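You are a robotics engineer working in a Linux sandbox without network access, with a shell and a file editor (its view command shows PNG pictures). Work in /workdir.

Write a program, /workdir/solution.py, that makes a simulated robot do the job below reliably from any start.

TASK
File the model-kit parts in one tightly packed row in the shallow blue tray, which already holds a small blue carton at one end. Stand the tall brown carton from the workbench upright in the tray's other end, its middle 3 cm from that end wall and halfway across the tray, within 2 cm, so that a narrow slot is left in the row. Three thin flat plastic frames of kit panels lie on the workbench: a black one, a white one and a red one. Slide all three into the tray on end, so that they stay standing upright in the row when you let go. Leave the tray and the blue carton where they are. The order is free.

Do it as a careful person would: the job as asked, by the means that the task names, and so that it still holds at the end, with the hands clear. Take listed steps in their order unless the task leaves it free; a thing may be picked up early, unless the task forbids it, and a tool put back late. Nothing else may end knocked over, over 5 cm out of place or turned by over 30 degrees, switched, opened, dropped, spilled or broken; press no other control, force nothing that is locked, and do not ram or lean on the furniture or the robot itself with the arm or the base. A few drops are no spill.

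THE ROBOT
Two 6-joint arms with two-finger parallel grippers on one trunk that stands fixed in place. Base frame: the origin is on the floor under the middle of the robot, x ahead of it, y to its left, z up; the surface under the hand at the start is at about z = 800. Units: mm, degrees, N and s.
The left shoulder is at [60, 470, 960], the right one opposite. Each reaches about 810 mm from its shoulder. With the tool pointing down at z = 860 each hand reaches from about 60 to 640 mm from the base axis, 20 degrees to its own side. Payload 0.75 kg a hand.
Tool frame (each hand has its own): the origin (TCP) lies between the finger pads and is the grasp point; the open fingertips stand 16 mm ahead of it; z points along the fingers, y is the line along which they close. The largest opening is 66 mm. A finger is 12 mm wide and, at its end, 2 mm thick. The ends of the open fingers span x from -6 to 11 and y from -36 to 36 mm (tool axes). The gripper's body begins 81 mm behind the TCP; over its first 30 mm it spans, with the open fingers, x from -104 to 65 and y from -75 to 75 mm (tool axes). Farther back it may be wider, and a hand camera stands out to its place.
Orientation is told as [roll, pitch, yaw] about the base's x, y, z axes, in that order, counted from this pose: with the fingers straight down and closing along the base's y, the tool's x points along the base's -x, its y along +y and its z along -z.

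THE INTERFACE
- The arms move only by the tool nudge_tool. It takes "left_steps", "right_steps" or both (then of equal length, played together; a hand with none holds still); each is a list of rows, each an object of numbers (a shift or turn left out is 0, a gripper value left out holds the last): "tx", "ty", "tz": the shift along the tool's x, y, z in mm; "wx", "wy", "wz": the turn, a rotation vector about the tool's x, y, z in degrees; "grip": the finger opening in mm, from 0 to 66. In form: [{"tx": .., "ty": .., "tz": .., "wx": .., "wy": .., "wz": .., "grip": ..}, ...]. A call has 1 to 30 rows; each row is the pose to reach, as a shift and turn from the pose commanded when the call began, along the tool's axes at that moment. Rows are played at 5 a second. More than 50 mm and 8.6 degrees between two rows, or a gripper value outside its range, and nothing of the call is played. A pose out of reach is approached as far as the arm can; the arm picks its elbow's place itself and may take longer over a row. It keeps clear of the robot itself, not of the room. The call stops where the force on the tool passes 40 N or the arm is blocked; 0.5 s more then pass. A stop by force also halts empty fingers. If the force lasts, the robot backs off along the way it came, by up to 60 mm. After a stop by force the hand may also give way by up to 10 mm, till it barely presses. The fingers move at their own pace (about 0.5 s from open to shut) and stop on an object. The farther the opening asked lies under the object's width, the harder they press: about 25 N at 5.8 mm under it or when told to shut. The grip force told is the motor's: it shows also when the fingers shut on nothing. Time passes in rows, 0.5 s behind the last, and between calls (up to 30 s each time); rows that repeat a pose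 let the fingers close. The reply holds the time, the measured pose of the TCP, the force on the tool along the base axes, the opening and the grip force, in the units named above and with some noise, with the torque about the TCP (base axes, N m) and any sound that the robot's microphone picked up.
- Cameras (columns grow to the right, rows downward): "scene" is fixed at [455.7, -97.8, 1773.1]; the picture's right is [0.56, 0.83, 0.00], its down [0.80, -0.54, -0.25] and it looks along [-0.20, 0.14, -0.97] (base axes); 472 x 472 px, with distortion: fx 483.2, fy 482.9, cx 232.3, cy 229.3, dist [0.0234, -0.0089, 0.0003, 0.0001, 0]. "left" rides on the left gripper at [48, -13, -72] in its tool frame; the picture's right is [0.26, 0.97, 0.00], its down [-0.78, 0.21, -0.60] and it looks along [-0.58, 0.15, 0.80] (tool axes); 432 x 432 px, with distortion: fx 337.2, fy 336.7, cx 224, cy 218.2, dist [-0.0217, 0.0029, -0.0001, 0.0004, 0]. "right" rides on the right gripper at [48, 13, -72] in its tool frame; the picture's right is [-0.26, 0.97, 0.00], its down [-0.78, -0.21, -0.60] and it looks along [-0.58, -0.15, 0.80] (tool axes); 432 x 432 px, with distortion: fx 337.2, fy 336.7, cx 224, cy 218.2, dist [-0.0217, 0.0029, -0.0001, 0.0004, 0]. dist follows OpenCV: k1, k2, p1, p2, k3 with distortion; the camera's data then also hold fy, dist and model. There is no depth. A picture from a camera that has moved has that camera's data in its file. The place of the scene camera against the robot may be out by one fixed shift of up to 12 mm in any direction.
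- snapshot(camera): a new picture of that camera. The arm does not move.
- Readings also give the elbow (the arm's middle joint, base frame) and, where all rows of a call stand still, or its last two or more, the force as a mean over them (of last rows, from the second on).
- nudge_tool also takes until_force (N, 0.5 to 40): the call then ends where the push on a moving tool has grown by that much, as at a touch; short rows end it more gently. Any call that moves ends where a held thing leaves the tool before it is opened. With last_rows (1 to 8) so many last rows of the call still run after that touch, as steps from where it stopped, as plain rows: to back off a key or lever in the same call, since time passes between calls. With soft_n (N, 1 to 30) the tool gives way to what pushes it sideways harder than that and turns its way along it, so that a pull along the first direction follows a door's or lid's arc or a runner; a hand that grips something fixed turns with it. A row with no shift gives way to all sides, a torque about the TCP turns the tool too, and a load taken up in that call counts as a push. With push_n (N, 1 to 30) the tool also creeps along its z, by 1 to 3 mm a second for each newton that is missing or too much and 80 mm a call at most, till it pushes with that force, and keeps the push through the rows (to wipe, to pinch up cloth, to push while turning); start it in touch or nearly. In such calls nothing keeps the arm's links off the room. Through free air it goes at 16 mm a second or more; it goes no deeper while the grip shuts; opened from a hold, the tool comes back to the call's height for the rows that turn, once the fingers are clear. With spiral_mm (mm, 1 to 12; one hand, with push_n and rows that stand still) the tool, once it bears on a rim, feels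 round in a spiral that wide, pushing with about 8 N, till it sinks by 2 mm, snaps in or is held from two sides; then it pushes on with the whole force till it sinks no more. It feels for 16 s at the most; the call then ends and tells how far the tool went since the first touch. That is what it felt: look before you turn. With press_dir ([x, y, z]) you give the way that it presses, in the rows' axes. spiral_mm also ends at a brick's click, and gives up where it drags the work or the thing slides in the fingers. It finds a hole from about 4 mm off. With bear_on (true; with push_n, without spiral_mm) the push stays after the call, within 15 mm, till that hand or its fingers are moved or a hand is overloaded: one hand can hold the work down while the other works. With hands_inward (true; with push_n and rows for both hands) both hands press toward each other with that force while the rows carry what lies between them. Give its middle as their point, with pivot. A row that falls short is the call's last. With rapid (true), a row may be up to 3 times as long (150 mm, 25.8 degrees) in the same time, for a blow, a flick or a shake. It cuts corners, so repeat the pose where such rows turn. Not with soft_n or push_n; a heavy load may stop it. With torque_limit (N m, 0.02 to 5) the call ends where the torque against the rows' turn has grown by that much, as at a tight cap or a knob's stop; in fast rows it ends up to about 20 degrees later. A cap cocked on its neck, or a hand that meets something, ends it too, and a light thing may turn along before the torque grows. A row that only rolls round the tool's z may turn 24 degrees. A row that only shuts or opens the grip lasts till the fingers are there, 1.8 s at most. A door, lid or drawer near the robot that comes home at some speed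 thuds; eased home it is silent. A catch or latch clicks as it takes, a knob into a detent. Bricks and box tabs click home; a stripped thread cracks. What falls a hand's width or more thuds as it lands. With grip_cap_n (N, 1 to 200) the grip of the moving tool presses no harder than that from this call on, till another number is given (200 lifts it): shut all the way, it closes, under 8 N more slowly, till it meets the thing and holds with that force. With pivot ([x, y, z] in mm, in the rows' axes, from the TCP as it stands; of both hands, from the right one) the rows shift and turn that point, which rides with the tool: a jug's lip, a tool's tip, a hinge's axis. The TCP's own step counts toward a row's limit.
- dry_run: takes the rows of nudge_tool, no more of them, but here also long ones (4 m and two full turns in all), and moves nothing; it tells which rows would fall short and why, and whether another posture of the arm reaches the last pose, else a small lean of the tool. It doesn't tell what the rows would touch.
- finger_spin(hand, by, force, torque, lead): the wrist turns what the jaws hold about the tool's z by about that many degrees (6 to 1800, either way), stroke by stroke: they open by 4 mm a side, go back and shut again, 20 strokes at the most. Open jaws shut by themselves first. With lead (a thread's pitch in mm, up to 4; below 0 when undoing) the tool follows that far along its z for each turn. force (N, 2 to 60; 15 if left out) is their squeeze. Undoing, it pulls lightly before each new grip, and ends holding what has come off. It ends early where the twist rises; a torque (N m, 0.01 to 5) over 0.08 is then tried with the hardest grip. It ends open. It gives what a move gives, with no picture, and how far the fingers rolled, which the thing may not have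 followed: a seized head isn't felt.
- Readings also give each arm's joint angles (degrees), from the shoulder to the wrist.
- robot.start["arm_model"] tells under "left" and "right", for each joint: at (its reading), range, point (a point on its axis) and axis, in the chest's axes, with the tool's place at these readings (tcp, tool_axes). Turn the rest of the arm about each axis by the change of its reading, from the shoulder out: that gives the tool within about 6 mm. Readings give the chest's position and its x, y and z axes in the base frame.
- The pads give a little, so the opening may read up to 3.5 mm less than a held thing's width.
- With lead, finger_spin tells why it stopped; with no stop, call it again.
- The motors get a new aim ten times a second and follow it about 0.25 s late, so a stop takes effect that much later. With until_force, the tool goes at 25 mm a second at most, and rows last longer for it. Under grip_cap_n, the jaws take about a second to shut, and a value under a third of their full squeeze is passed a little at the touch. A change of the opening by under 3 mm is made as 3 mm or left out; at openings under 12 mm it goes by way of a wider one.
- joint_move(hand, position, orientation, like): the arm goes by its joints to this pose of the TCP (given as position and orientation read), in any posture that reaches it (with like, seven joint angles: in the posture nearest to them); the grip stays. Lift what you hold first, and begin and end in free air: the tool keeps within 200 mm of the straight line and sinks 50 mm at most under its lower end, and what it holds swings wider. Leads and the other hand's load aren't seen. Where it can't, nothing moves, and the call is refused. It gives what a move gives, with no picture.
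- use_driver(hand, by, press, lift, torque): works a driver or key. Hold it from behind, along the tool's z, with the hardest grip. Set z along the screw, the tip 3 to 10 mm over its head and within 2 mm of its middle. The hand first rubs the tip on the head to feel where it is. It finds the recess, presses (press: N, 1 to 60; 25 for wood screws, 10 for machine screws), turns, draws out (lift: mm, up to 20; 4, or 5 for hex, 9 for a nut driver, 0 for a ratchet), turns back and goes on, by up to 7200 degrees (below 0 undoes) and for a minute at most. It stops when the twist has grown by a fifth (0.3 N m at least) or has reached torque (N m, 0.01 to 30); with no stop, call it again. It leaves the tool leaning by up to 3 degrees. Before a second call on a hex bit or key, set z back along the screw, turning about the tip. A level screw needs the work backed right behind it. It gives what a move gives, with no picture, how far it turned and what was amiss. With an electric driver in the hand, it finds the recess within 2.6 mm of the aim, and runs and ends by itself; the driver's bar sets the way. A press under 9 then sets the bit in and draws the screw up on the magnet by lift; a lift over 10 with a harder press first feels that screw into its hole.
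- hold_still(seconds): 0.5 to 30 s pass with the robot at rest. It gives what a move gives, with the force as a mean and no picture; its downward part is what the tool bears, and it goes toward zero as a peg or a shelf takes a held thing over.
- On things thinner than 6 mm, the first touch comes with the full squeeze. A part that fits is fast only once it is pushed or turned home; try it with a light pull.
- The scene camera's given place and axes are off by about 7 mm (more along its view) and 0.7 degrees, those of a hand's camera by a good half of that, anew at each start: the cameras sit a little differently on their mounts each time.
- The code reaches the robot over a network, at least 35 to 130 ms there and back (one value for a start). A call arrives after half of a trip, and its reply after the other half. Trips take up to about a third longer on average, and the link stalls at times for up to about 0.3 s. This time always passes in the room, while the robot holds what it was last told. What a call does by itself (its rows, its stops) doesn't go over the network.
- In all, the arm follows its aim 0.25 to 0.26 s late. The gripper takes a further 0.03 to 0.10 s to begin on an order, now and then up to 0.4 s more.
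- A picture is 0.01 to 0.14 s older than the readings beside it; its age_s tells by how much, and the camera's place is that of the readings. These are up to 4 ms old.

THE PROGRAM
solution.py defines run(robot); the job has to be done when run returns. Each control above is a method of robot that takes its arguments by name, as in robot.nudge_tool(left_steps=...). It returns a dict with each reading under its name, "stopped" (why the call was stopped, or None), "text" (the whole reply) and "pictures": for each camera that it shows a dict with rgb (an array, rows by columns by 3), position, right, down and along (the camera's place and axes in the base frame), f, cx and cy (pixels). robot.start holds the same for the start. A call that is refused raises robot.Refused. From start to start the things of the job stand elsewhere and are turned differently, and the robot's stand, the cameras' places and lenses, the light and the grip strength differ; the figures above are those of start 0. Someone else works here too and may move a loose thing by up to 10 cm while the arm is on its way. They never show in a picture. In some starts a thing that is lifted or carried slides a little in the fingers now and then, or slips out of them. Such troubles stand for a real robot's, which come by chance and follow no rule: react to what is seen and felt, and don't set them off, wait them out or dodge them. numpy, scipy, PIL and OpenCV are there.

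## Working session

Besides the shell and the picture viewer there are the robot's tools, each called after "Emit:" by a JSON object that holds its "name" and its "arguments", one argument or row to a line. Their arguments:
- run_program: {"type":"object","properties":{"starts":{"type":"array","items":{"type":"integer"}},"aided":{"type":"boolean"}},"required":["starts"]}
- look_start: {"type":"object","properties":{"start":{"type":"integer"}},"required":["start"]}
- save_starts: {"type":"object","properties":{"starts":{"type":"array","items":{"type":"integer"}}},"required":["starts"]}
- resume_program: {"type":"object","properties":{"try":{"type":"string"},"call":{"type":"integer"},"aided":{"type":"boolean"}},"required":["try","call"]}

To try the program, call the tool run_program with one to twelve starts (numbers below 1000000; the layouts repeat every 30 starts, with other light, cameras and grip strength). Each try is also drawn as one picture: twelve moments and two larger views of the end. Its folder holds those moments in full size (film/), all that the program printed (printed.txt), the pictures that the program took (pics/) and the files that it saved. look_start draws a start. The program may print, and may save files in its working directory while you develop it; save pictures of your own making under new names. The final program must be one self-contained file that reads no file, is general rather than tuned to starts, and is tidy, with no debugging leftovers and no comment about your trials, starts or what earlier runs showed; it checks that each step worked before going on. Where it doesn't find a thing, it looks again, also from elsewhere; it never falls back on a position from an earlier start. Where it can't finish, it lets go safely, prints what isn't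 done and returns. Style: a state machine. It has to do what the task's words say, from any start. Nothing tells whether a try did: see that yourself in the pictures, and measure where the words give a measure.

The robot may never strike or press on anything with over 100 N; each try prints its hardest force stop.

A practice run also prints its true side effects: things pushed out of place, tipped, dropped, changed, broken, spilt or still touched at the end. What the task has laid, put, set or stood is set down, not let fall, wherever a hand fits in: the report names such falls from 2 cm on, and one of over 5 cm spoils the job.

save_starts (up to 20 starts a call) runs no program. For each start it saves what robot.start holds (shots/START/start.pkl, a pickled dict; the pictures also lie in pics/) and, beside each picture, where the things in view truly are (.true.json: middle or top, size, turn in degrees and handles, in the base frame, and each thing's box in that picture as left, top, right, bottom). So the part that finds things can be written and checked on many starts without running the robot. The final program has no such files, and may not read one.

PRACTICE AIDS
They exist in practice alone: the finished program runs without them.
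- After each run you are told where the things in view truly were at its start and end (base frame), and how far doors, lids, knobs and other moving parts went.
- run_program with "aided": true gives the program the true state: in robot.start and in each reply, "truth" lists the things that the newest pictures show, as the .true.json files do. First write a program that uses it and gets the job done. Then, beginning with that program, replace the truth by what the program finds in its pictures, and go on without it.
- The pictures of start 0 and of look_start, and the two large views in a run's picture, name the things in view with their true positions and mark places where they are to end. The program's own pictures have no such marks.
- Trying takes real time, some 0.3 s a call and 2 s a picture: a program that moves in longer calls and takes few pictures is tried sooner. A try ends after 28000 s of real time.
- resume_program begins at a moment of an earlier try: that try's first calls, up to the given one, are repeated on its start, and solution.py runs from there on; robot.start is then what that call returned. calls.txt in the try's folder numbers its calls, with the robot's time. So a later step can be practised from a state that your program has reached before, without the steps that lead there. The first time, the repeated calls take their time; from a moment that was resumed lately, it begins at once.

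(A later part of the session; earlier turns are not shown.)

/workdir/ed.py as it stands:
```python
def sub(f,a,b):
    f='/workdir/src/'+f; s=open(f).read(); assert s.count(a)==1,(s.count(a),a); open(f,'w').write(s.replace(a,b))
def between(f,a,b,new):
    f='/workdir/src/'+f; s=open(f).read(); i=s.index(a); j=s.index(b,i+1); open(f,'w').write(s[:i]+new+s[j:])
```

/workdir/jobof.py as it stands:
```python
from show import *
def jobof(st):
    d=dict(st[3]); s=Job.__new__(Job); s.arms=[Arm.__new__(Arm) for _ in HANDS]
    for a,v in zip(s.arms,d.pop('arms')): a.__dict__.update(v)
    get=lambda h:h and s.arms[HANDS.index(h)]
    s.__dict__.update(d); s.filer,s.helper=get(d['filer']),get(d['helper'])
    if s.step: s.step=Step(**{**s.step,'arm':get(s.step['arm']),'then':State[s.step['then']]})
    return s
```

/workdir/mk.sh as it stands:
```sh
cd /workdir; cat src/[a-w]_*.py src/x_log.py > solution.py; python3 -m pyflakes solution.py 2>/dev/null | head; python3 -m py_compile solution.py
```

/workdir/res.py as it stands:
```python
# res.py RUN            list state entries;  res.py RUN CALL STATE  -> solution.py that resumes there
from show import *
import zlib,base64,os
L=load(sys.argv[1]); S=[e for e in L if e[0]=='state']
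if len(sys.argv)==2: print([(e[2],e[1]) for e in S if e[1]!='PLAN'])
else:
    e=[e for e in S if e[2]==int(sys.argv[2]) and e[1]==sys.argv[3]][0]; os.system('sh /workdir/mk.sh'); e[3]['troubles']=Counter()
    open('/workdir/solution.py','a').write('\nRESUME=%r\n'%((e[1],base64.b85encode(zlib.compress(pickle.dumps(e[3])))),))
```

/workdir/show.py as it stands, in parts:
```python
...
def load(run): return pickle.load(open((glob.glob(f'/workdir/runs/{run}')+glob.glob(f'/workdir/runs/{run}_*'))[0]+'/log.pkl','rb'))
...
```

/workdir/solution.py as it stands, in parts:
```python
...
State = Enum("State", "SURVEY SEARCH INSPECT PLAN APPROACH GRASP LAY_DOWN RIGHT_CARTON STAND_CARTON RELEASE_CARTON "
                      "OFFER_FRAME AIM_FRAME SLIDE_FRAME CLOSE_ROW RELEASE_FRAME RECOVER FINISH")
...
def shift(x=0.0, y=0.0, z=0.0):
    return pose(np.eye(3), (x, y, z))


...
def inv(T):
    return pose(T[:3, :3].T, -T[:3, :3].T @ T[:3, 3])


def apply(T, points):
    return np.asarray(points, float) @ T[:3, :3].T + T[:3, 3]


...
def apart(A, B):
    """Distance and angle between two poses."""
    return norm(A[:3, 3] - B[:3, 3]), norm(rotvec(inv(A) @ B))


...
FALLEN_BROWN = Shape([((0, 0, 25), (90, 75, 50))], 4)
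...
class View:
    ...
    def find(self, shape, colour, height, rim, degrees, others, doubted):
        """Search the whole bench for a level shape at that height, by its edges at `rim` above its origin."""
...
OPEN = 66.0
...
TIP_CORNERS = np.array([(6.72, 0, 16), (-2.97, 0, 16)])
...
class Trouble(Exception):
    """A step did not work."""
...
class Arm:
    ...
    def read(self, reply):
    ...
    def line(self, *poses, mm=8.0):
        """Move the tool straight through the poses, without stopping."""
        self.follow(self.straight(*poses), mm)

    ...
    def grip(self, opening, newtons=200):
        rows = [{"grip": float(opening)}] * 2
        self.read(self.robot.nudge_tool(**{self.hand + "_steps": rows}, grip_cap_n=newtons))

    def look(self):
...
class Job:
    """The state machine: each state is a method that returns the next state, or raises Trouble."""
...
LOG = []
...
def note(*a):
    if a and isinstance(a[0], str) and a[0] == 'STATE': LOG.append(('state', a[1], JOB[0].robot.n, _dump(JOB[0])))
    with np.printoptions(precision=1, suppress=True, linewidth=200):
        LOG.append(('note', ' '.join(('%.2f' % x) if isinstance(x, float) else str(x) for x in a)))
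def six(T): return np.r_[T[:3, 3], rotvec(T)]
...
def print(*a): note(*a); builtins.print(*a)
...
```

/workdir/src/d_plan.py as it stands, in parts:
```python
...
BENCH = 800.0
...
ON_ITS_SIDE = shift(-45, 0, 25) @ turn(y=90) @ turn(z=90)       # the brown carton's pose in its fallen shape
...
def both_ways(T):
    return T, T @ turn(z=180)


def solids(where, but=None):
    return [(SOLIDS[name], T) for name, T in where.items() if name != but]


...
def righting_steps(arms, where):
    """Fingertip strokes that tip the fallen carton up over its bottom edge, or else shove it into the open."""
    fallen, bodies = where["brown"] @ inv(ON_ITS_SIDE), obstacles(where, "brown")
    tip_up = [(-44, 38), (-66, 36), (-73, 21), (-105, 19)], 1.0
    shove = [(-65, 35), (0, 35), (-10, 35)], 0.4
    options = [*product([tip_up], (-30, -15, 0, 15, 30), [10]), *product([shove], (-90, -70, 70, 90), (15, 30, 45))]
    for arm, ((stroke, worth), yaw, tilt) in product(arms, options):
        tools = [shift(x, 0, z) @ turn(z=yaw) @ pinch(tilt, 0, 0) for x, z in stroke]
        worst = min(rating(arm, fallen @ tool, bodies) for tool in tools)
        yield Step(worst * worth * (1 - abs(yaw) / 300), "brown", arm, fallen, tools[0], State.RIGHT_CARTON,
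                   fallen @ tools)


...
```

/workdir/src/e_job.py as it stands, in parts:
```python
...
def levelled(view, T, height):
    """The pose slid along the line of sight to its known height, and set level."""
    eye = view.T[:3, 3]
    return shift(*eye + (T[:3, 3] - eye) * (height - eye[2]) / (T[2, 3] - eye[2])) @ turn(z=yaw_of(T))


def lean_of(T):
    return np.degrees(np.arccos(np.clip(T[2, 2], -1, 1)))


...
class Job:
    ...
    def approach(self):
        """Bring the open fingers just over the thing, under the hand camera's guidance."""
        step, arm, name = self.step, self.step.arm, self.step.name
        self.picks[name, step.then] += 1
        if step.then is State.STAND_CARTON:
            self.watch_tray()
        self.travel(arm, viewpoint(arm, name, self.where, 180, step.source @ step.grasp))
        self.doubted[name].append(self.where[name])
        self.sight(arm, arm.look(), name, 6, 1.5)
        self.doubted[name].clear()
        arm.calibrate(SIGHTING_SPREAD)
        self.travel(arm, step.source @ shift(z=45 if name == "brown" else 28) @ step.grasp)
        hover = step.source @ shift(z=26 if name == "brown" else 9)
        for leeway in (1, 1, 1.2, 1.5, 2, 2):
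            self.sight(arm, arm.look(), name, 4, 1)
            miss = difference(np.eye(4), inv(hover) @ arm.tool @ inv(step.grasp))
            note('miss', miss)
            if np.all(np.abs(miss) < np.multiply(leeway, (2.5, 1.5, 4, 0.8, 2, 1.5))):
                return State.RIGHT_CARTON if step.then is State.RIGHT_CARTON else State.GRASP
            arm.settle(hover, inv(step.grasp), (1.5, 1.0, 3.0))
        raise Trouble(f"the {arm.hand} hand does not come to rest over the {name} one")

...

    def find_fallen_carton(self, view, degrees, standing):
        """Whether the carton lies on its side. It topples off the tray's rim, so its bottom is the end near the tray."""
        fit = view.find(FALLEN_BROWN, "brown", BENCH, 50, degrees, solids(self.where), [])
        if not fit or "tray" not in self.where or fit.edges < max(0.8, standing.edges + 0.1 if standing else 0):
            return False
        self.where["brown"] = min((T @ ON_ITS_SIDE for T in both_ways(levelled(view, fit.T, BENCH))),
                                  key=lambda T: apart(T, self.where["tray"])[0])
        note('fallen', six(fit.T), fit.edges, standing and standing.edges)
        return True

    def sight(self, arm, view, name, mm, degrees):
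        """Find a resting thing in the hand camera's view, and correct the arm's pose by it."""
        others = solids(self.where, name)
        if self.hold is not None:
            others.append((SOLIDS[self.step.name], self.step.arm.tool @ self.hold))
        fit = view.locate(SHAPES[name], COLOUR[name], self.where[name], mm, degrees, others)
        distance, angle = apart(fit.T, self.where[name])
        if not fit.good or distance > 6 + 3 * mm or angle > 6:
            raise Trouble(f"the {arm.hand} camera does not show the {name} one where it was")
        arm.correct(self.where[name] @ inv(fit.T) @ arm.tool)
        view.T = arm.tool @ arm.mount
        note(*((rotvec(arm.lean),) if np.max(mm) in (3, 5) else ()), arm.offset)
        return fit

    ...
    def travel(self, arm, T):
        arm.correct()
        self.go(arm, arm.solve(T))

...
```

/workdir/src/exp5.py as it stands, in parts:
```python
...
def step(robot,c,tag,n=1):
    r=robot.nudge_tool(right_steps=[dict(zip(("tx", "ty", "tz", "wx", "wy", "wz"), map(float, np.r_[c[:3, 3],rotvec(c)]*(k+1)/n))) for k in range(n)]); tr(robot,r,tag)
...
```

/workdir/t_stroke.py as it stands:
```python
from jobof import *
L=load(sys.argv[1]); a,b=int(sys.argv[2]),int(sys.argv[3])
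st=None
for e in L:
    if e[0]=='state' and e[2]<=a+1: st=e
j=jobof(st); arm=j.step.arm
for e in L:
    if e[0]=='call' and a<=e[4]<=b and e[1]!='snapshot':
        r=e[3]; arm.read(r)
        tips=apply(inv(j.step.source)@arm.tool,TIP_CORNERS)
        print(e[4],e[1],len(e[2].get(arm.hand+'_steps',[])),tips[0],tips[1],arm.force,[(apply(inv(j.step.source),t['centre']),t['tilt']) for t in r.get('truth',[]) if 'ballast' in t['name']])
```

```bash
cd /workdir && python3 show.py 026_start82 | grep -E "fallen|brown \[|RECOVER" | cut -c1-330
```

```text
#0 c5 | white [272 22 118] 1.00 1.00 | red [250 199 52] 0.99 0.92 | black [300 -233 58] 1.00 0.80 | fallen [403.4 89.7 801.6 0.1 -0. 96.1] 0.99 0.75 | PLAN | step brown left RIGHT_CARTON 0.23 0 None | APPROACH
#4 c25 | white [272 22 118] 1.00 1.00 | red [250 199 52] 0.99 0.94 | black [300 -233 58] 1.00 0.79 | fallen [402.7 136.3 800.1 0.5 -0.3 93.4] 0.99 0.86 | PLAN | step brown left RIGHT_CARTON 0.31 5 None | APPROACH
#8 c45 | white [272 22 118] 1.00 1.00 | red [250 199 52] 0.99 0.94 | black [300 -233 58] 1.00 0.80 | brown [395 158 5] 0.75 0.69 | PLAN | step brown left STAND_CARTON 1.00 25 [392 -14 0] | APPROACH
#15 c68 <brown 0.70 0.68> | [28. -3.9 15.5] | miss [0.5 -0.7 0.1 -0.1 -0.2 -0.1] | GRASP | GRASP: the brown one is not between the fingers | RECOVER | SURVEY
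#16 c78 | white [272 22 118] 1.00 1.00 | red [250 199 52] 0.99 0.94 | black [300 -233 58] 1.00 0.79 | fallen [401.1 181.8 801.6 0.2 0.1 93.8] 0.85 0.75 | PLAN | step brown left RIGHT_CARTON 0.96 10 None | APPROACH
#20 c97 | white [272 22 118] 1.00 1.00 | red [250 199 52] 0.99 0.93 | black [300 -233 58] 1.00 0.79 | fallen [399.2 203.2 802. 0.1 0.1 93.8] 0.86 0.72 | PLAN | step brown left RIGHT_CARTON 1.00 10 None | APPROACH
#24 c116 | white [272 22 118] 1.00 1.00 | red [250 199 52] 0.99 0.94 | black [300 -233 58] 1.00 0.79 | fallen [398.1 225.7 801.7 -0.1 0.3 93.4] 0.94 0.68 | PLAN | step brown left RIGHT_CARTON 1.00 10 None | APPROACH
#28 c135 | white [272 22 118] 1.00 1.00 | red [250 199 52] 0.99 0.94 | black [300 -233 58] 1.00 0.80 | fallen [397. 239.9 801.7 -0. 0.3 93.4] 0.91 0.69 | PLAN | step brown left RIGHT_CARTON 1.00 10 None | APPROACH
#32 c154 | white [272 22 118] 1.00 1.00 | red [250 199 52] 0.99 0.94 | black [300 -233 58] 1.00 0.79 | fallen [395.2 261.2 801.8 -0.1 0.1 93.7] 0.91 0.65 | PLAN | step brown left RIGHT_CARTON 1.00 10 None | APPROACH
#36 c173 | white [272 22 118] 1.00 1.00 | red [250 199 52] 0.99 0.93 | black [300 -233 58] 1.00 0.79 | fallen [394.4 283.3 802. -0. 0.1 93.4] 0.90 0.66 | PLAN | step brown left RIGHT_CARTON 1.00 10 None | APPROACH
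#40 c191 | white [272 22 118] 1.00 1.00 | red [250 199 52] 0.99 0.93 | black [300 -233 58] 1.00 0.80 | fallen [393.9 303.7 802.1 0.1 0.1 93.9] 0.92 0.67 | PLAN | step brown left RIGHT_CARTON 1.00 10 None | APPROACH
#44 c210 | white [272 22 118] 1.00 1.00 | red [250 199 52] 0.99 0.92 | black [300 -233 58] 1.00 0.79 | fallen [392.3 326.8 802.3 0.1 0.1 94. ] 0.92 0.72 | PLAN | step brown left RIGHT_CARTON 1.00 10 None | APPROACH
#48 c231 | white [272 22 118] 1.00 1.00 | red [250 199 52] 0.99 0.92 | black [300 -233 58] 1.00 0.79 | fallen [390.9 348.8 802.6 0. 0.2 93.9] 0.93 0.63 | PLAN | step brown left RIGHT_CARTON 1.00 10 None | APPROACH
#52 c249 | white [272 22 118] 1.00 1.00 | red [250 199 52] 0.99 0.92 | black [300 -233 58] 1.00 0.79 | fallen [389.8 368.3 802.7 -0.1 0.4 94.5] 0.92 0.64 | PLAN | step brown left RIGHT_CARTON 1.00 10 None | APPROACH
#56 c269 | white [272 22 118] 1.00 1.00 | red [250 199 52] 0.99 0.92 | black [300 -233 58] 1.00 0.80 | fallen [387.5 389.9 801.3 0. 0.1 95.6] 0.93 0.65 | PLAN | step brown left RIGHT_CARTON 1.00 10 None | APPROACH
#60 c287 | white [272 22 118] 1.00 1.00 | red [250 199 52] 0.99 0.92 | black [300 -233 58] 1.00 0.79 | fallen [386.6 411.9 800.6 -0.2 0.3 95.4] 0.92 0.68 | PLAN | step brown left RIGHT_CARTON 1.00 10 None | APPROACH
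#64 c304 | white [272 22 118] 1.00 1.00 | red [250 199 52] 0.99 0.92 | black [300 -233 58] 1.00 0.79 | fallen [384.6 431.7 800.4 0. 0.2 96.3] 0.92 0.60 | PLAN | step brown left RIGHT_CARTON 1.00 10 None | APPROACH
#68 c321 | white [272 22 118] 1.00 1.00 | red [250 199 52] 0.99 0.92 | black [300 -233 58] 1.00 0.80 | brown [384 431 5] 0.72 0.84 | PLAN | step brown left STAND_CARTON 0.84 20 [392 -14 0] | APPROACH
#74 c340 <brown 0.69 0.56> | [10.6 2.1 15.2] | miss [2.1 0.5 0.6 -0. -0.3 0. ] | GRASP | GRASP: the brown one is not between the fingers | RECOVER | SURVEY
#75 c349 | white [272 22 118] 1.00 1.00 | red [250 199 52] 0.99 0.91 | black [300 -233 58] 1.00 0.80 | brown [379 417 6] 0.54 0.56 | PLAN | step brown left STAND_CARTON 0.89 25 [392 -14 0] | APPROACH
#82 c371 <brown 0.78 0.57> | [25.9 -10.1 17.9] | miss [2.5 -0.5 -0.8 0.3 0.1 -0.1] | GRASP | GRASP: the brown one is not between the fingers | RECOVER | SURVEY
#83 c380 | white [272 22 118] 1.00 1.00 | red [250 199 52] 0.99 0.92 | black [300 -233 58] 1.00 0.79 | brown [384 431 5] 0.76 0.84 | PLAN | step brown left STAND_CARTON 0.84 20 [392 -14 0] | APPROACH
#85 c387 <brown 0.53 0.72> | APPROACH: the left camera does not show the brown one where it was | RECOVER | SURVEY
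#90 c406 <brown 0.40 0.08> <brown 0.41 0.07> <brown 0.97 0.63> <brown 0.56 0.28> <brown 0.74 0.59> <brown 0.55 0.27> | fallen [385. 449.1 797.4 0.3 0. 96.3] 0.97 None | PLAN | step brown left RIGHT_CARTON 1.00 10 None | APPROACH
#98 c436 <brown 0.41 0.09> <brown 0.42 0.07> <brown 0.58 0.29> <brown 0.58 0.26> <brown 0.85 0.72> <brown 0.46 0.50> | fallen [375.5 458.6 803.9 0.4 0. 6.5] 0.85 None | PLAN | step brown left RIGHT_CARTON 0.31 5 None | APPROACH
#100 c443 <brown 0.86 0.93> | APPROACH: the left camera does not show the brown one where it was | RECOVER | SURVEY
```

```bash
cd /workdir && python3 res.py 026_start82 | cut -c1-500; python3 t_stroke.py 026_start82 88 93;  python3 t_stroke.py 026_start82 107 112; python3 t_stroke.py 026_start82 126 131
```

```text
[(0, 'SURVEY'), (5, 'APPROACH'), (15, 'RIGHT_CARTON'), (21, 'SURVEY'), (25, 'APPROACH'), (36, 'RIGHT_CARTON'), (42, 'SURVEY'), (45, 'APPROACH'), (68, 'GRASP'), (70, 'RECOVER'), (73, 'SURVEY'), (78, 'APPROACH'), (88, 'RIGHT_CARTON'), (94, 'SURVEY'), (97, 'APPROACH'), (107, 'RIGHT_CARTON'), (113, 'SURVEY'), (116, 'APPROACH'), (126, 'RIGHT_CARTON'), (132, 'SURVEY'), (135, 'APPROACH'), (145, 'RIGHT_CARTON'), (151, 'SURVEY'), (154, 'APPROACH'), (164, 'RIGHT_CARTON'), (170, 'SURVEY'), (173, 'APPROACH'
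89 nudge_tool 2 [-47.7   0.2  61.4] [-38.2   0.2  63.1] [-4.6  4.3  1.9] [(array([-3.6, -9.5, 25. ]), 90)]
90 nudge_tool 18 [-70.3  -1.2  47.3] [-60.7  -1.2  48.8] [-11.7  12.5   7. ] [(array([-17.7,  -9.5,  41. ]), 66)]
91 nudge_tool 18 [-101.7   -0.3   21. ] [-92.1  -0.3  22.6] [-15.5  19.8  -0.6] [(array([17.5, -8.8, 25. ]), 90)]
92 nudge_tool 5 [-111.3   -0.2   20.9] [-101.7   -0.2   22.5] [-16.7  21.4  -0.2] [(array([17.5, -8.8, 25. ]), 90)]
93 nudge_tool 14 [-111.5    0.4  103.5] [-101.9    0.3  105.1] [-1.9  1.2 -8.6] [(array([17.5, -8.8, 25. ]), 90)]
108 nudge_tool 2 [-50.   -0.1  61.5] [-40.4  -0.1  63.2] [-0.8  1.6  2.8] [(array([-4.2, -9.3, 25. ]), 90)]
109 nudge_tool 18 [-68.6  -1.1  47.2] [-59.1  -1.   48.7] [-12.5  11.5   5.3] [(array([-15.2,  -9.5,  39. ]), 69)]
110 nudge_tool 18 [-101.    -0.9   21.8] [-91.5  -0.9  23.4] [-15.6  17.6  -0.5] [(array([18.9, -8.8, 25. ]), 90)]
111 nudge_tool 5 [-109.6   -1.4   21.5] [-100.1   -1.4   23.1] [-16.1  19.2  -0.2] [(array([18.9, -8.8, 25. ]), 90)]
112 nudge_tool 14 [-111.1    0.4  103.2] [-101.5    0.3  104.8] [-0.7  1.2 -8.4] [(array([18.9, -8.8, 25. ]), 90)]
127 nudge_tool 2 [-47.4   1.5  61.2] [-37.9   1.4  62.9] [-6.8  6.7  1.7] [(array([-3.5, -8.4, 25. ]), 90)]
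128 nudge_tool 18 [-70.8  -1.   46.9] [-61.3  -1.   48.4] [-11.1  10.5   5.4] [(array([-17.5,  -8.6,  40. ]), 67)]
129 nudge_tool 18 [-103.9   -0.9   21.1] [-94.3  -0.9  22.7] [-13.5  16.    0.1] [(array([10.5, -9.3, 25. ]), 90)]
130 nudge_tool 5 [-111.8   -0.4   21.9] [-102.2   -0.4   23.5] [-13.7  16.6  -0.1] [(array([10.5, -9.3, 25. ]), 90)]
131 nudge_tool 14 [-112.6    0.5  103.2] [-103.     0.4  104.7] [-0.9  2.6 -8.7] [(array([10.5, -9.3, 25. ]), 90)]
```

```bash
cd /workdir && python3 res.py 024_start82 53 RIGHT_CARTON; cat >> solution.py <<'E'
VAR = [[(-44, 38), (-66, 36), (-73, 21)], [(-44, 42), (-68, 38), (-76, 34), (-70, 14)], [(-44, 42), (-68, 38), (-76, 34), (-76, 14)], [(-44, 42), (-68, 38), (-76, 34), (-60, 14)], [(-38, 42), (-62, 40), (-70, 36), (-66, 14)]]
def _rc(self):
    global ROWS_PER_CALL
    arm = self.step.arm
    arm.grip(0, 10)
    ROWS_PER_CALL = 29
    P = lambda x, z: self.step.source @ shift(x + 44, 0, z - 38) @ self.step.grasp
    v = VAR.pop(0)
    arm.line(P(*v[0]), mm=4)
    arm.line(*[P(*p) for p in v[1:]], mm=3)
    ROWS_PER_CALL = 18
    arm.line(P(-105, 19), mm=3)
    arm.line(shift(z=80) @ arm.tool)
    arm.grip(OPEN)
    up = [t['tilt'] for t in LOG[-1][3]['truth'] if 'ballast' in t['name']][0] < 10
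    return State.SURVEY if VAR and not up else State.FINISH
Job.right_carton = _rc
E
cat > t_strokes.py <<'E'
from jobof import *
L=load(sys.argv[1]); on=False
for e in L:
    if e[0]=='state':
        on=e[1]=='RIGHT_CARTON'
        if on: j=jobof(e); arm=j.step.arm; print('--')
    if on and e[0]=='call' and e[1]!='snapshot':
        r=e[3]; arm.read(r)
        tips=apply(inv(j.step.source)@arm.tool,TIP_CORNERS)
        print(e[4],len(e[2].get(arm.hand+'_steps',[])),tips[0][::2],tips[1][::2],arm.force,*[(apply(inv(j.step.source),t['centre'])[::2],t['tilt']) for t in r.get('truth',[]) if 'ballast' in t['name']][:1])
E
```

```text
(no output)
```

Emit:
{"name": "resume_program", "arguments": {
  "try": "024_start82",
  "call": 91,
  "aided": true
}}

```text
start 82: the program ran to its end; ended at 396 s after 85 calls; force stops 0; side effects: box ballast tipped; picture: runs/027_start82/film.png
truly, at the start (base frame, mm): box of model ballast middle [418.0, 92.0, 845.0], turned 0.0 degrees; parts tray top [400.0, -50.0, 804.0], turned -90.0 degrees; sprue of kit panels middle [310.0, -232.0, 801.0], turned 149.0 degrees; helping-hands stand middle [650.0, 36.0, 851.0], turned -92.0 degrees; sprue of kit panels middle [283.0, 22.0, 801.0], turned 28.0 degrees; sprue of kit panels middle [261.0, 197.0, 801.0], turned -37.0 degrees; box of model diodes middle [400.0, -80.0, 839.0], turned -90.0 degrees; parts tray middle [400.0, -50.0, 812.0], turned -90.0 degrees; magnifier middle [569.0, 34.0, 856.0], turned to -0.2 degrees (shut -5.0, open 95.0); notched model roof middle [570.0, 300.0, 810.0], turned -84.0 degrees; spare clamp pin middle [629.0, 119.0, 851.0], turned to -0.0 degrees (shut -50.0, open 50.0); spare-clamp wing nut middle [639.0, 119.0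, 863.0], turned to -0.0 degrees (shut -180.0, open 90.0); stand cross bar middle [650.0, 47.0, 876.0], turned to -0.0 degrees (shut -60.0, open 60.0); bar wing nut middle [663.0, 54.0, 879.0], turned to -0.0 degrees (shut -180.0, open 90.0); small craft mat middle [554.0, -122.0, 803.0], turned -90.0 degrees; model entrance steps middle [530.0, 460.0, 806.0], turned -86.0 degrees
truly, at the end (base frame, mm): box of model ballast middle [413.0, 198.0, 825.0], turned 1.0 degrees; parts tray top [399.0, -51.0, 804.0], turned -90.0 degrees; sprue of kit panels middle [310.0, -232.0, 801.0], turned 149.0 degrees; helping-hands stand middle [650.0, 36.0, 851.0], turned -92.0 degrees; sprue of kit panels middle [283.0, 22.0, 801.0], turned 28.0 degrees; sprue of kit panels middle [261.0, 197.0, 801.0], turned -37.0 degrees; model wall panel middle [410.0, -750.0, 801.0], turned -90.0 degrees; model entrance steps middle [530.0, 460.0, 806.0], turned -86.0 degrees; wire spool middle [530.0, 716.0, 815.0], turned 10.0 degrees; sponge middle [290.0, -830.0, 816.0]; cotton rag middle [353.0, 828.0, 801.0], its own corners [[246.0, 925.0, 801.0], [254.0, 727.0, 801.0], [453.0, 735.0, 801.0], [445.0, 932.0, 801.0]], 100% lying open; wire spool middle [542.0, 780.0, 815.0], turned -90.0 degrees; wire spool middle [608.0, -729.0, 815.0], turned 60.0 degrees
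truly, parts that move: magnifier turns from -5 (shut) to 95 (open) degrees: -0.2 at the start, -0.2 to -0.2 on the way, -0.2 at the end; spare clamp pin turns from -50 (shut) to 50 (open) degrees: -0 at the start, -0 to -0 on the way, -0 at the end; spare-clamp wing nut turns from -180 (shut) to 90 (open) degrees: -0 at the start, -0 to -0 on the way, -0 at the end; stand cross bar turns from -60 (shut) to 60 (open) degrees: -0 at the start, -0 to -0 on the way, -0 at the end; bar wing nut turns from -180 (shut) to 90 (open) degrees: -0 at the start, -0 to -0 on the way, -0 at the end; clip arm turns from -60 (shut) to 60 (open) degrees: -0 at the start, -0 to -0 on the way, -0 at the end
Not done. Missing from the row: brown, white, red, black
```

```bash
cd /workdir && python3 t_strokes.py 027_start82
```

```text
--
1 2 [-50.4  64.7] [-41.2  66.3] [-12.7  11.3  -0.7] (array([-4.2, 25. ]), 90)
2 9 [-53.  49.] [-43.8  50.6] [ 11.1 -12.2  18.7] (array([-6.2, 28. ]), 85)
3 17 [-77.5  23.8] [-68.3  25.5] [-4.1  4.7  4.1] (array([19.5, 25. ]), 90)
4 14 [-107.9   15.4] [-98.7  17.1] [-15.9  20.2  -1. ] (array([19.5, 25. ]), 90)
5 14 [-108.2   98.4] [-98.9 100.1] [-1.4  1.7 -8.5] (array([19.5, 25. ]), 90)
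6 2 [-108.7  100.9] [-99.5 102.6] [-2.7  3.7 -7.8] (array([19.5, 25. ]), 90)
--
20 2 [-49.5  61.1] [-39.9  62.8] [-3.7  3.9  3. ] (array([-3.1, 25. ]), 90)
21 7 [-51.2  49. ] [-41.6  50.5] [  8.3 -10.5  14.6] (array([-4.1, 25. ]), 89)
22 24 [-75.7  16.7] [-66.1  18.3] [ 2.9 -3.1  5. ] (array([-5.1, 25. ]), 90)
23 15 [-109.8   18.2] [-100.2   19.9] [-14.2  18.3   0.1] (array([-5.1, 25. ]), 90)
24 14 [-110.   100.5] [-100.5  102.2] [-0.8  2.2 -8.7] (array([-5.1, 25. ]), 90)
25 2 [-111.   102.3] [-101.4  103.9] [ 2.1 -2.8 -6.5] (array([-5.1, 25. ]), 90)
--
39 2 [-48.8  60.8] [-39.2  62.5] [ 3.5 -2.5  4.1] (array([-3.4, 25. ]), 90)
40 7 [-50.5  49.3] [-41.   50.9] [ 1.9 -2.  17.8] (array([-3.4, 25. ]), 90)
41 24 [-82.9  17.5] [-73.4  19.1] [ 2.3 -4.   5.8] (array([-3.4, 25. ]), 90)
42 12 [-109.8   21.7] [-100.2   23.3] [-15.2  17.5  -0.4] (array([-3.4, 25. ]), 90)
43 14 [-112.8  103.8] [-103.2  105.4] [-0.2  1.8 -8.2] (array([-3.4, 25. ]), 90)
44 2 [-113.6  107.9] [-104.   109.4] [-4.7  5.5 -7.8] (array([-3.4, 25. ]), 90)
--
58 2 [-49.5  60.5] [-39.9  62.2] [ 2.8 -2.3  3.4] (array([-2.7, 25. ]), 90)
59 7 [-50.9  49.3] [-41.3  50.9] [ 8.  -9.2 15.7] (array([-3.7, 25. ]), 90)
60 26 [-66.2  18.9] [-56.6  20.5] [ 15.1 -15.6  -3.5] (array([-4.7, 25. ]), 90)
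61 18 [-108.2   20.6] [-98.7  22.2] [-15.7  18.3   0.7] (array([-4.7, 25. ]), 90)
62 1 [-110.2   20.9] [-100.6   22.5] [-14.7  18.8  -0.3] (array([-4.7, 25. ]), 90)
63 14 [-111.1  102.4] [-101.6  104. ] [-1.1  2.  -9. ] (array([-4.7, 25. ]), 90)
64 2 [-111.8  103.8] [-102.2  105.4] [-2.2  3.2 -8.2] (array([-4.7, 25. ]), 90)
--
78 2 [-48.3  60.2] [-38.7  62. ] [ 1.7 -1.5  2.7] (array([-3.5, 25. ]), 90)
79 7 [-46.4  50.1] [-36.8  51.7] [  9.  -10.5  15.1] (array([-3.5, 24. ]), 90)
80 24 [-71.6  17.7] [-62.   19.3] [ 2.7 -3.4  5.8] (array([-4.5, 25. ]), 90)
81 17 [-111.5   21.2] [-102.    22.8] [-16.7  18.7   0.4] (array([-4.5, 25. ]), 90)
82 14 [-112.6  102.7] [-103.1  104.4] [-1.6  1.6 -8.6] (array([-4.5, 25. ]), 90)
83 2 [-114.2  107.2] [-104.6  108.7] [ 17.4 -18.6   0.2] (array([-4.5, 25. ]), 90)
84 18 [271.6 269.6] [277.5 270.3] [15.6 -0.8  7.5] (array([-4.5, 25. ]), 90)
85 7 [364.8 293.4] [367.6 294.8] [11.3  3.1  7.5] (array([-4.5, 25. ]), 90)
```

```bash
cd /workdir && cat > /tmp/hook.py <<'E'
def _rc(self):
    global ROWS_PER_CALL
    arm = self.step.arm
    arm.grip(0, 10)
    ROWS_PER_CALL = 29
    P = lambda x, z: self.step.source @ shift(x + 44, 0, z - 38) @ self.step.grasp
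    mm, *v = VAR.pop(0)
    arm.line(P(*v[0]), mm=4)
    arm.line(*[P(*p) for p in v[1:]], mm=mm)
    ROWS_PER_CALL = 18
    arm.line(P(-115, 19), mm=3)
    arm.line(shift(z=80) @ arm.tool)
    arm.grip(OPEN)
    up = [t['tilt'] for t in LOG[-1][3]['truth'] if 'ballast' in t['name']][0] < 10
    return State.SURVEY if VAR and not up else State.FINISH
Job.right_carton = _rc
E
python3 res.py 024_start82 53 RIGHT_CARTON; cat /tmp/hook.py >> solution.py; cat >> solution.py <<'E'
VAR = [[3,(-36,34), (-62,30), (-68,26), (-62,14)], [3,(-44,36), (-68,30), (-76,22), (-68,12)], [4,(-44,36), (-60,24), (-80,20)], [20,(-44, 36), (-70, 28), (-115, 18)], [40,(-44, 36), (-70, 28), (-115, 18)]]
E
```

```text
(no output)
```

Emit:
{"name": "resume_program", "arguments": {
  "try": "024_start82",
  "call": 91,
  "aided": true
}}

```text
start 82: the program ran to its end; ended at 225 s after 9 calls; force stops 0; side effects: none; picture: runs/028_start82/film.png
truly, at the start (base frame, mm): box of model ballast middle [418.0, 92.0, 845.0], turned 0.0 degrees; parts tray top [400.0, -50.0, 804.0], turned -90.0 degrees; sprue of kit panels middle [310.0, -232.0, 801.0], turned 149.0 degrees; helping-hands stand middle [650.0, 36.0, 851.0], turned -92.0 degrees; sprue of kit panels middle [283.0, 22.0, 801.0], turned 28.0 degrees; sprue of kit panels middle [261.0, 197.0, 801.0], turned -37.0 degrees; box of model diodes middle [400.0, -80.0, 839.0], turned -90.0 degrees; parts tray middle [400.0, -50.0, 812.0], turned -90.0 degrees; magnifier middle [569.0, 34.0, 856.0], turned to -0.2 degrees (shut -5.0, open 95.0); notched model roof middle [570.0, 300.0, 810.0], turned -84.0 degrees; spare clamp pin middle [629.0, 119.0, 851.0], turned to -0.0 degrees (shut -50.0, open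 50.0); spare-clamp wing nut middle [639.0, 119.0, 863.0], turned to -0.0 degrees (shut -180.0, open 90.0); stand cross bar middle [650.0, 47.0, 876.0], turned to -0.0 degrees (shut -60.0, open 60.0); bar wing nut middle [663.0, 54.0, 879.0], turned to -0.0 degrees (shut -180.0, open 90.0); small craft mat middle [554.0, -122.0, 803.0], turned -90.0 degrees; model entrance steps middle [530.0, 460.0, 806.0], turned -86.0 degrees
truly, at the end (base frame, mm): box of model ballast middle [410.0, 148.0, 845.0], turned -3.0 degrees; parts tray top [399.0, -51.0, 804.0], turned -90.0 degrees; sprue of kit panels middle [310.0, -232.0, 801.0], turned 149.0 degrees; helping-hands stand middle [650.0, 36.0, 851.0], turned -92.0 degrees; sprue of kit panels middle [283.0, 22.0, 801.0], turned 28.0 degrees; sprue of kit panels middle [261.0, 197.0, 801.0], turned -37.0 degrees; model wall panel middle [410.0, -750.0, 801.0], turned -90.0 degrees; model entrance steps middle [530.0, 460.0, 806.0], turned -86.0 degrees; wire spool middle [530.0, 716.0, 815.0], turned 10.0 degrees; sponge middle [290.0, -830.0, 816.0]; cotton rag middle [353.0, 828.0, 801.0], its own corners [[246.0, 925.0, 801.0], [254.0, 727.0, 801.0], [453.0, 735.0, 801.0], [445.0, 932.0, 801.0]], 100% lying open; wire spool middle [542.0, 780.0, 815.0], turned -90.0 degrees; wire spool middle [608.0, -729.0, 815.0], turned 60.0 degrees; soldering iron middle [702.0, 485.0, 842.0], turned -90.0 degrees
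truly, parts that move: magnifier turns from -5 (shut) to 95 (open) degrees: -0.2 at the start, -0.2 to -0.2 on the way, -0.2 at the end; spare clamp pin turns from -50 (shut) to 50 (open) degrees: -0 at the start, -0 to -0 on the way, -0 at the end; spare-clamp wing nut turns from -180 (shut) to 90 (open) degrees: -0 at the start, -0 to -0 on the way, -0 at the end; stand cross bar turns from -60 (shut) to 60 (open) degrees: -0 at the start, -0 to -0 on the way, -0 at the end; bar wing nut turns from -180 (shut) to 90 (open) degrees: -0 at the start, -0 to -0 on the way, -0 at the end; clip arm turns from -60 (shut) to 60 (open) degrees: -0 at the start, -0 to -0 on the way, -0 at the end
Not done. Missing from the row: brown, white, red, black
```

```bash
cd /workdir && python3 t_strokes.py 028_start82
```

```text
--
1 2 [-50.4  64.7] [-41.2  66.3] [-12.7  11.3  -0.7] (array([-4.2, 25. ]), 90)
2 11 [-45.6  49.6] [-36.4  51.1] [  6.2 -10.2  23.6] (array([-4.2, 25. ]), 89)
3 22 [-66.   15.3] [-56.8  17. ] [ 2.6 -3.9  6.2] (array([-25.1,  49. ]), 12)
4 18 [-107.7   18.9] [-98.5  20.6] [-15.9  20.   -1.2] (array([-35.1,  45. ]), 0)
5 6 [-119.8   19.7] [-110.6   21.3] [-17.8  22.    0. ] (array([-35.1,  45. ]), 0)
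6 14 [-119.9  102.8] [-110.6  104.4] [-1.5  2.1 -7.9] (array([-35.1,  45. ]), 0)
7 2 [-119.9  104.3] [-110.7  105.9] [ 0.2  0.  -6.6] (array([-35.1,  45. ]), 0)
8 18 [250. 263.] [255.5 263.6] [17.4 -2.8  8.3] (array([-35.1,  45. ]), 0)
9 9 [386.4 286.9] [388.6 288.2] [11.9  3.3  8.5] (array([-35.1,  45. ]), 0)
```

```bash
cd /workdir && cat > t_y.py <<'E'
from show import *
R={}
for d in sorted(sum([glob.glob(f'/workdir/runs/{r}') for r in sys.argv[1:]],[])):
    if 'start82' in d: continue
    L=pickle.load(open(d+'/log.pkl','rb')); st=None
    for e in L:
        if e[0]=='state': st=e[1]; n=0
        if e[0]=='fit' and st=='APPROACH' and e[4]!='blue':
            R.setdefault((e[4],min(n,1)),[]).append((round(float(e[10]),2),d.split('/')[-1])); n+=1
for k,v in R.items(): print(k,len(v),sorted(v)[:9])
E
python3 t_y.py '01[89]_*' '02[012]_*'
```

```text
('brown', 0) 72 [(0.17, '021_start68'), (0.83, '021_start70'), (0.84, '019_start46'), (0.84, '020_start46'), (0.85, '021_start70'), (0.86, '019_start45'), (0.86, '020_start57'), (0.87, '018_start24'), (0.88, '020_start56')]
('brown', 1) 137 [(0.21, '018_start3'), (0.25, '018_start0'), (0.28, '021_start63'), (0.41, '019_start40'), (0.46, '021_start64'), (0.52, '022_start78'), (0.52, '022_start80'), (0.76, '021_start67'), (0.77, '022_start83')]
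('black', 0) 80 [(0.9, '020_start54'), (0.9, '021_start64'), (0.9, '021_start65'), (0.91, '018_start24'), (0.91, '018_start26'), (0.91, '018_start27'), (0.91, '018_start4'), (0.91, '019_start45'), (0.91, '019_start48')]
('black', 1) 156 [(0.04, '020_start55'), (0.13, '018_start1'), (0.25, '018_start4'), (0.33, '022_start81'), (0.46, '021_start66'), (0.81, '018_start0'), (0.83, '022_start72'), (0.84, '022_start72'), (0.87, '018_start28')]
('white', 0) 103 [(0.72, '018_start0'), (0.79, '018_start26'), (0.85, '020_start54'), (0.87, '018_start0'), (0.87, '021_start60'), (0.88, '021_start65'), (0.89, '018_start24'), (0.89, '021_start61'), (0.89, '021_start70')]
('white', 1) 205 [(0.05, '020_start46'), (0.06, '021_start65'), (0.11, '020_start59'), (0.13, '022_start79'), (0.14, '021_start67'), (0.3, '019_start47'), (0.7, '018_start26'), (0.75, '018_start0'), (0.76, '018_start26')]
('red', 0) 119 [(0.2, '019_start50'), (0.86, '019_start46'), (0.87, '020_start46'), (0.87, '022_start78'), (0.88, '019_start49'), (0.88, '021_start63'), (0.89, '019_start42'), (0.89, '019_start47'), (0.89, '019_start48')]
('red', 1) 241 [(0.19, '019_start44'), (0.86, '019_start49'), (0.86, '021_start70'), (0.87, '018_start0'), (0.87, '018_start3'), (0.87, '019_start44'), (0.87, '019_start49'), (0.87, '020_start58'), (0.87, '022_start74')]
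```

```bash
cd /workdir && cat > /tmp/e.py <<'E'
from ed import *
sub('d_plan.py','tip_up = [(-44, 38), (-66, 36), (-73, 21), (-105, 19)], 1.0','tip_up = [(-37, 35), (-62, 30), (-68, 26), (-62, 14), (-85, 20)], 1.0')
between('e_job.py','    def find_fallen_carton','    def sight','''    def find_fallen_carton(self, view, degrees, standing):
        """Whether the carton lies on its side. Having toppled off the rim, it has its bottom towards the tray."""
        fit = view.find(FALLEN_BROWN, "brown", BENCH, 50, degrees, solids(self.where), [])
        doubt = sum(0.2 if lean_of(T) > 45 else -0.2 for T in self.doubted["brown"])
        if not fit or "tray" not in self.where or standing and fit.edges < standing.edges + doubt:
            return False
        self.where["brown"] = min((T @ ON_ITS_SIDE for T in both_ways(levelled(view, fit.T, BENCH))),
                                  key=lambda T: apart(T, self.where["tray"])[0])
        note('fallen', six(fit.T), fit.edges, standing and standing.edges)
        return True

''')
sub('e_job.py','''        self.sight(arm, arm.look(), name, 6, 1.5)
        self.doubted[name].clear()
''','''        self.sight(arm, arm.look(), name, 6, 1.5, edges=0.7 if name == "brown" else 0)
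        self.doubted[name].clear()
''')
sub('e_job.py','def sight(self, arm, view, name, mm, degrees):','def sight(self, arm, view, name, mm, degrees, edges=0):')
sub('e_job.py','if not fit.good or distance > 6 + 3 * mm','if not fit.good or fit.edges < edges or distance > 6 + 3 * mm')
E
PYTHONPATH=. python3 /tmp/e.py; sh mk.sh; cat > /tmp/drop.py <<'E'
_sc = Job.stand_carton; DONE = []
def _sc2(self):
    if DONE: return _sc(self)
    DONE.append(1); arm = self.step.arm
    y = DROPS[int(abs(sum(self.robot.start['left_position']) + sum(self.robot.start['right_position'])) * 10) % len(DROPS)]; print('forced drop at', y)
    self.travel(arm, self.where["tray"] @ shift(0, y, 38) @ inv(self.where["tray"]) @ self.step.target @ inv(self.hold))
    arm.grip(OPEN); raise Trouble('dropped')
Job.stand_carton = _sc2
_plan = Job.plan
Job.plan = lambda s: State.FINISH if 'brown' in s.row or sum(s.picks.values()) > 8 else _plan(s)
MOST_TROUBLES = 5
E
cat /tmp/drop.py >> solution.py; echo 'DROPS=[5,12,20,30,40,48]' >> solution.py; cp /tmp/drop.py hook_drop.py
```

```text
(no output)
```

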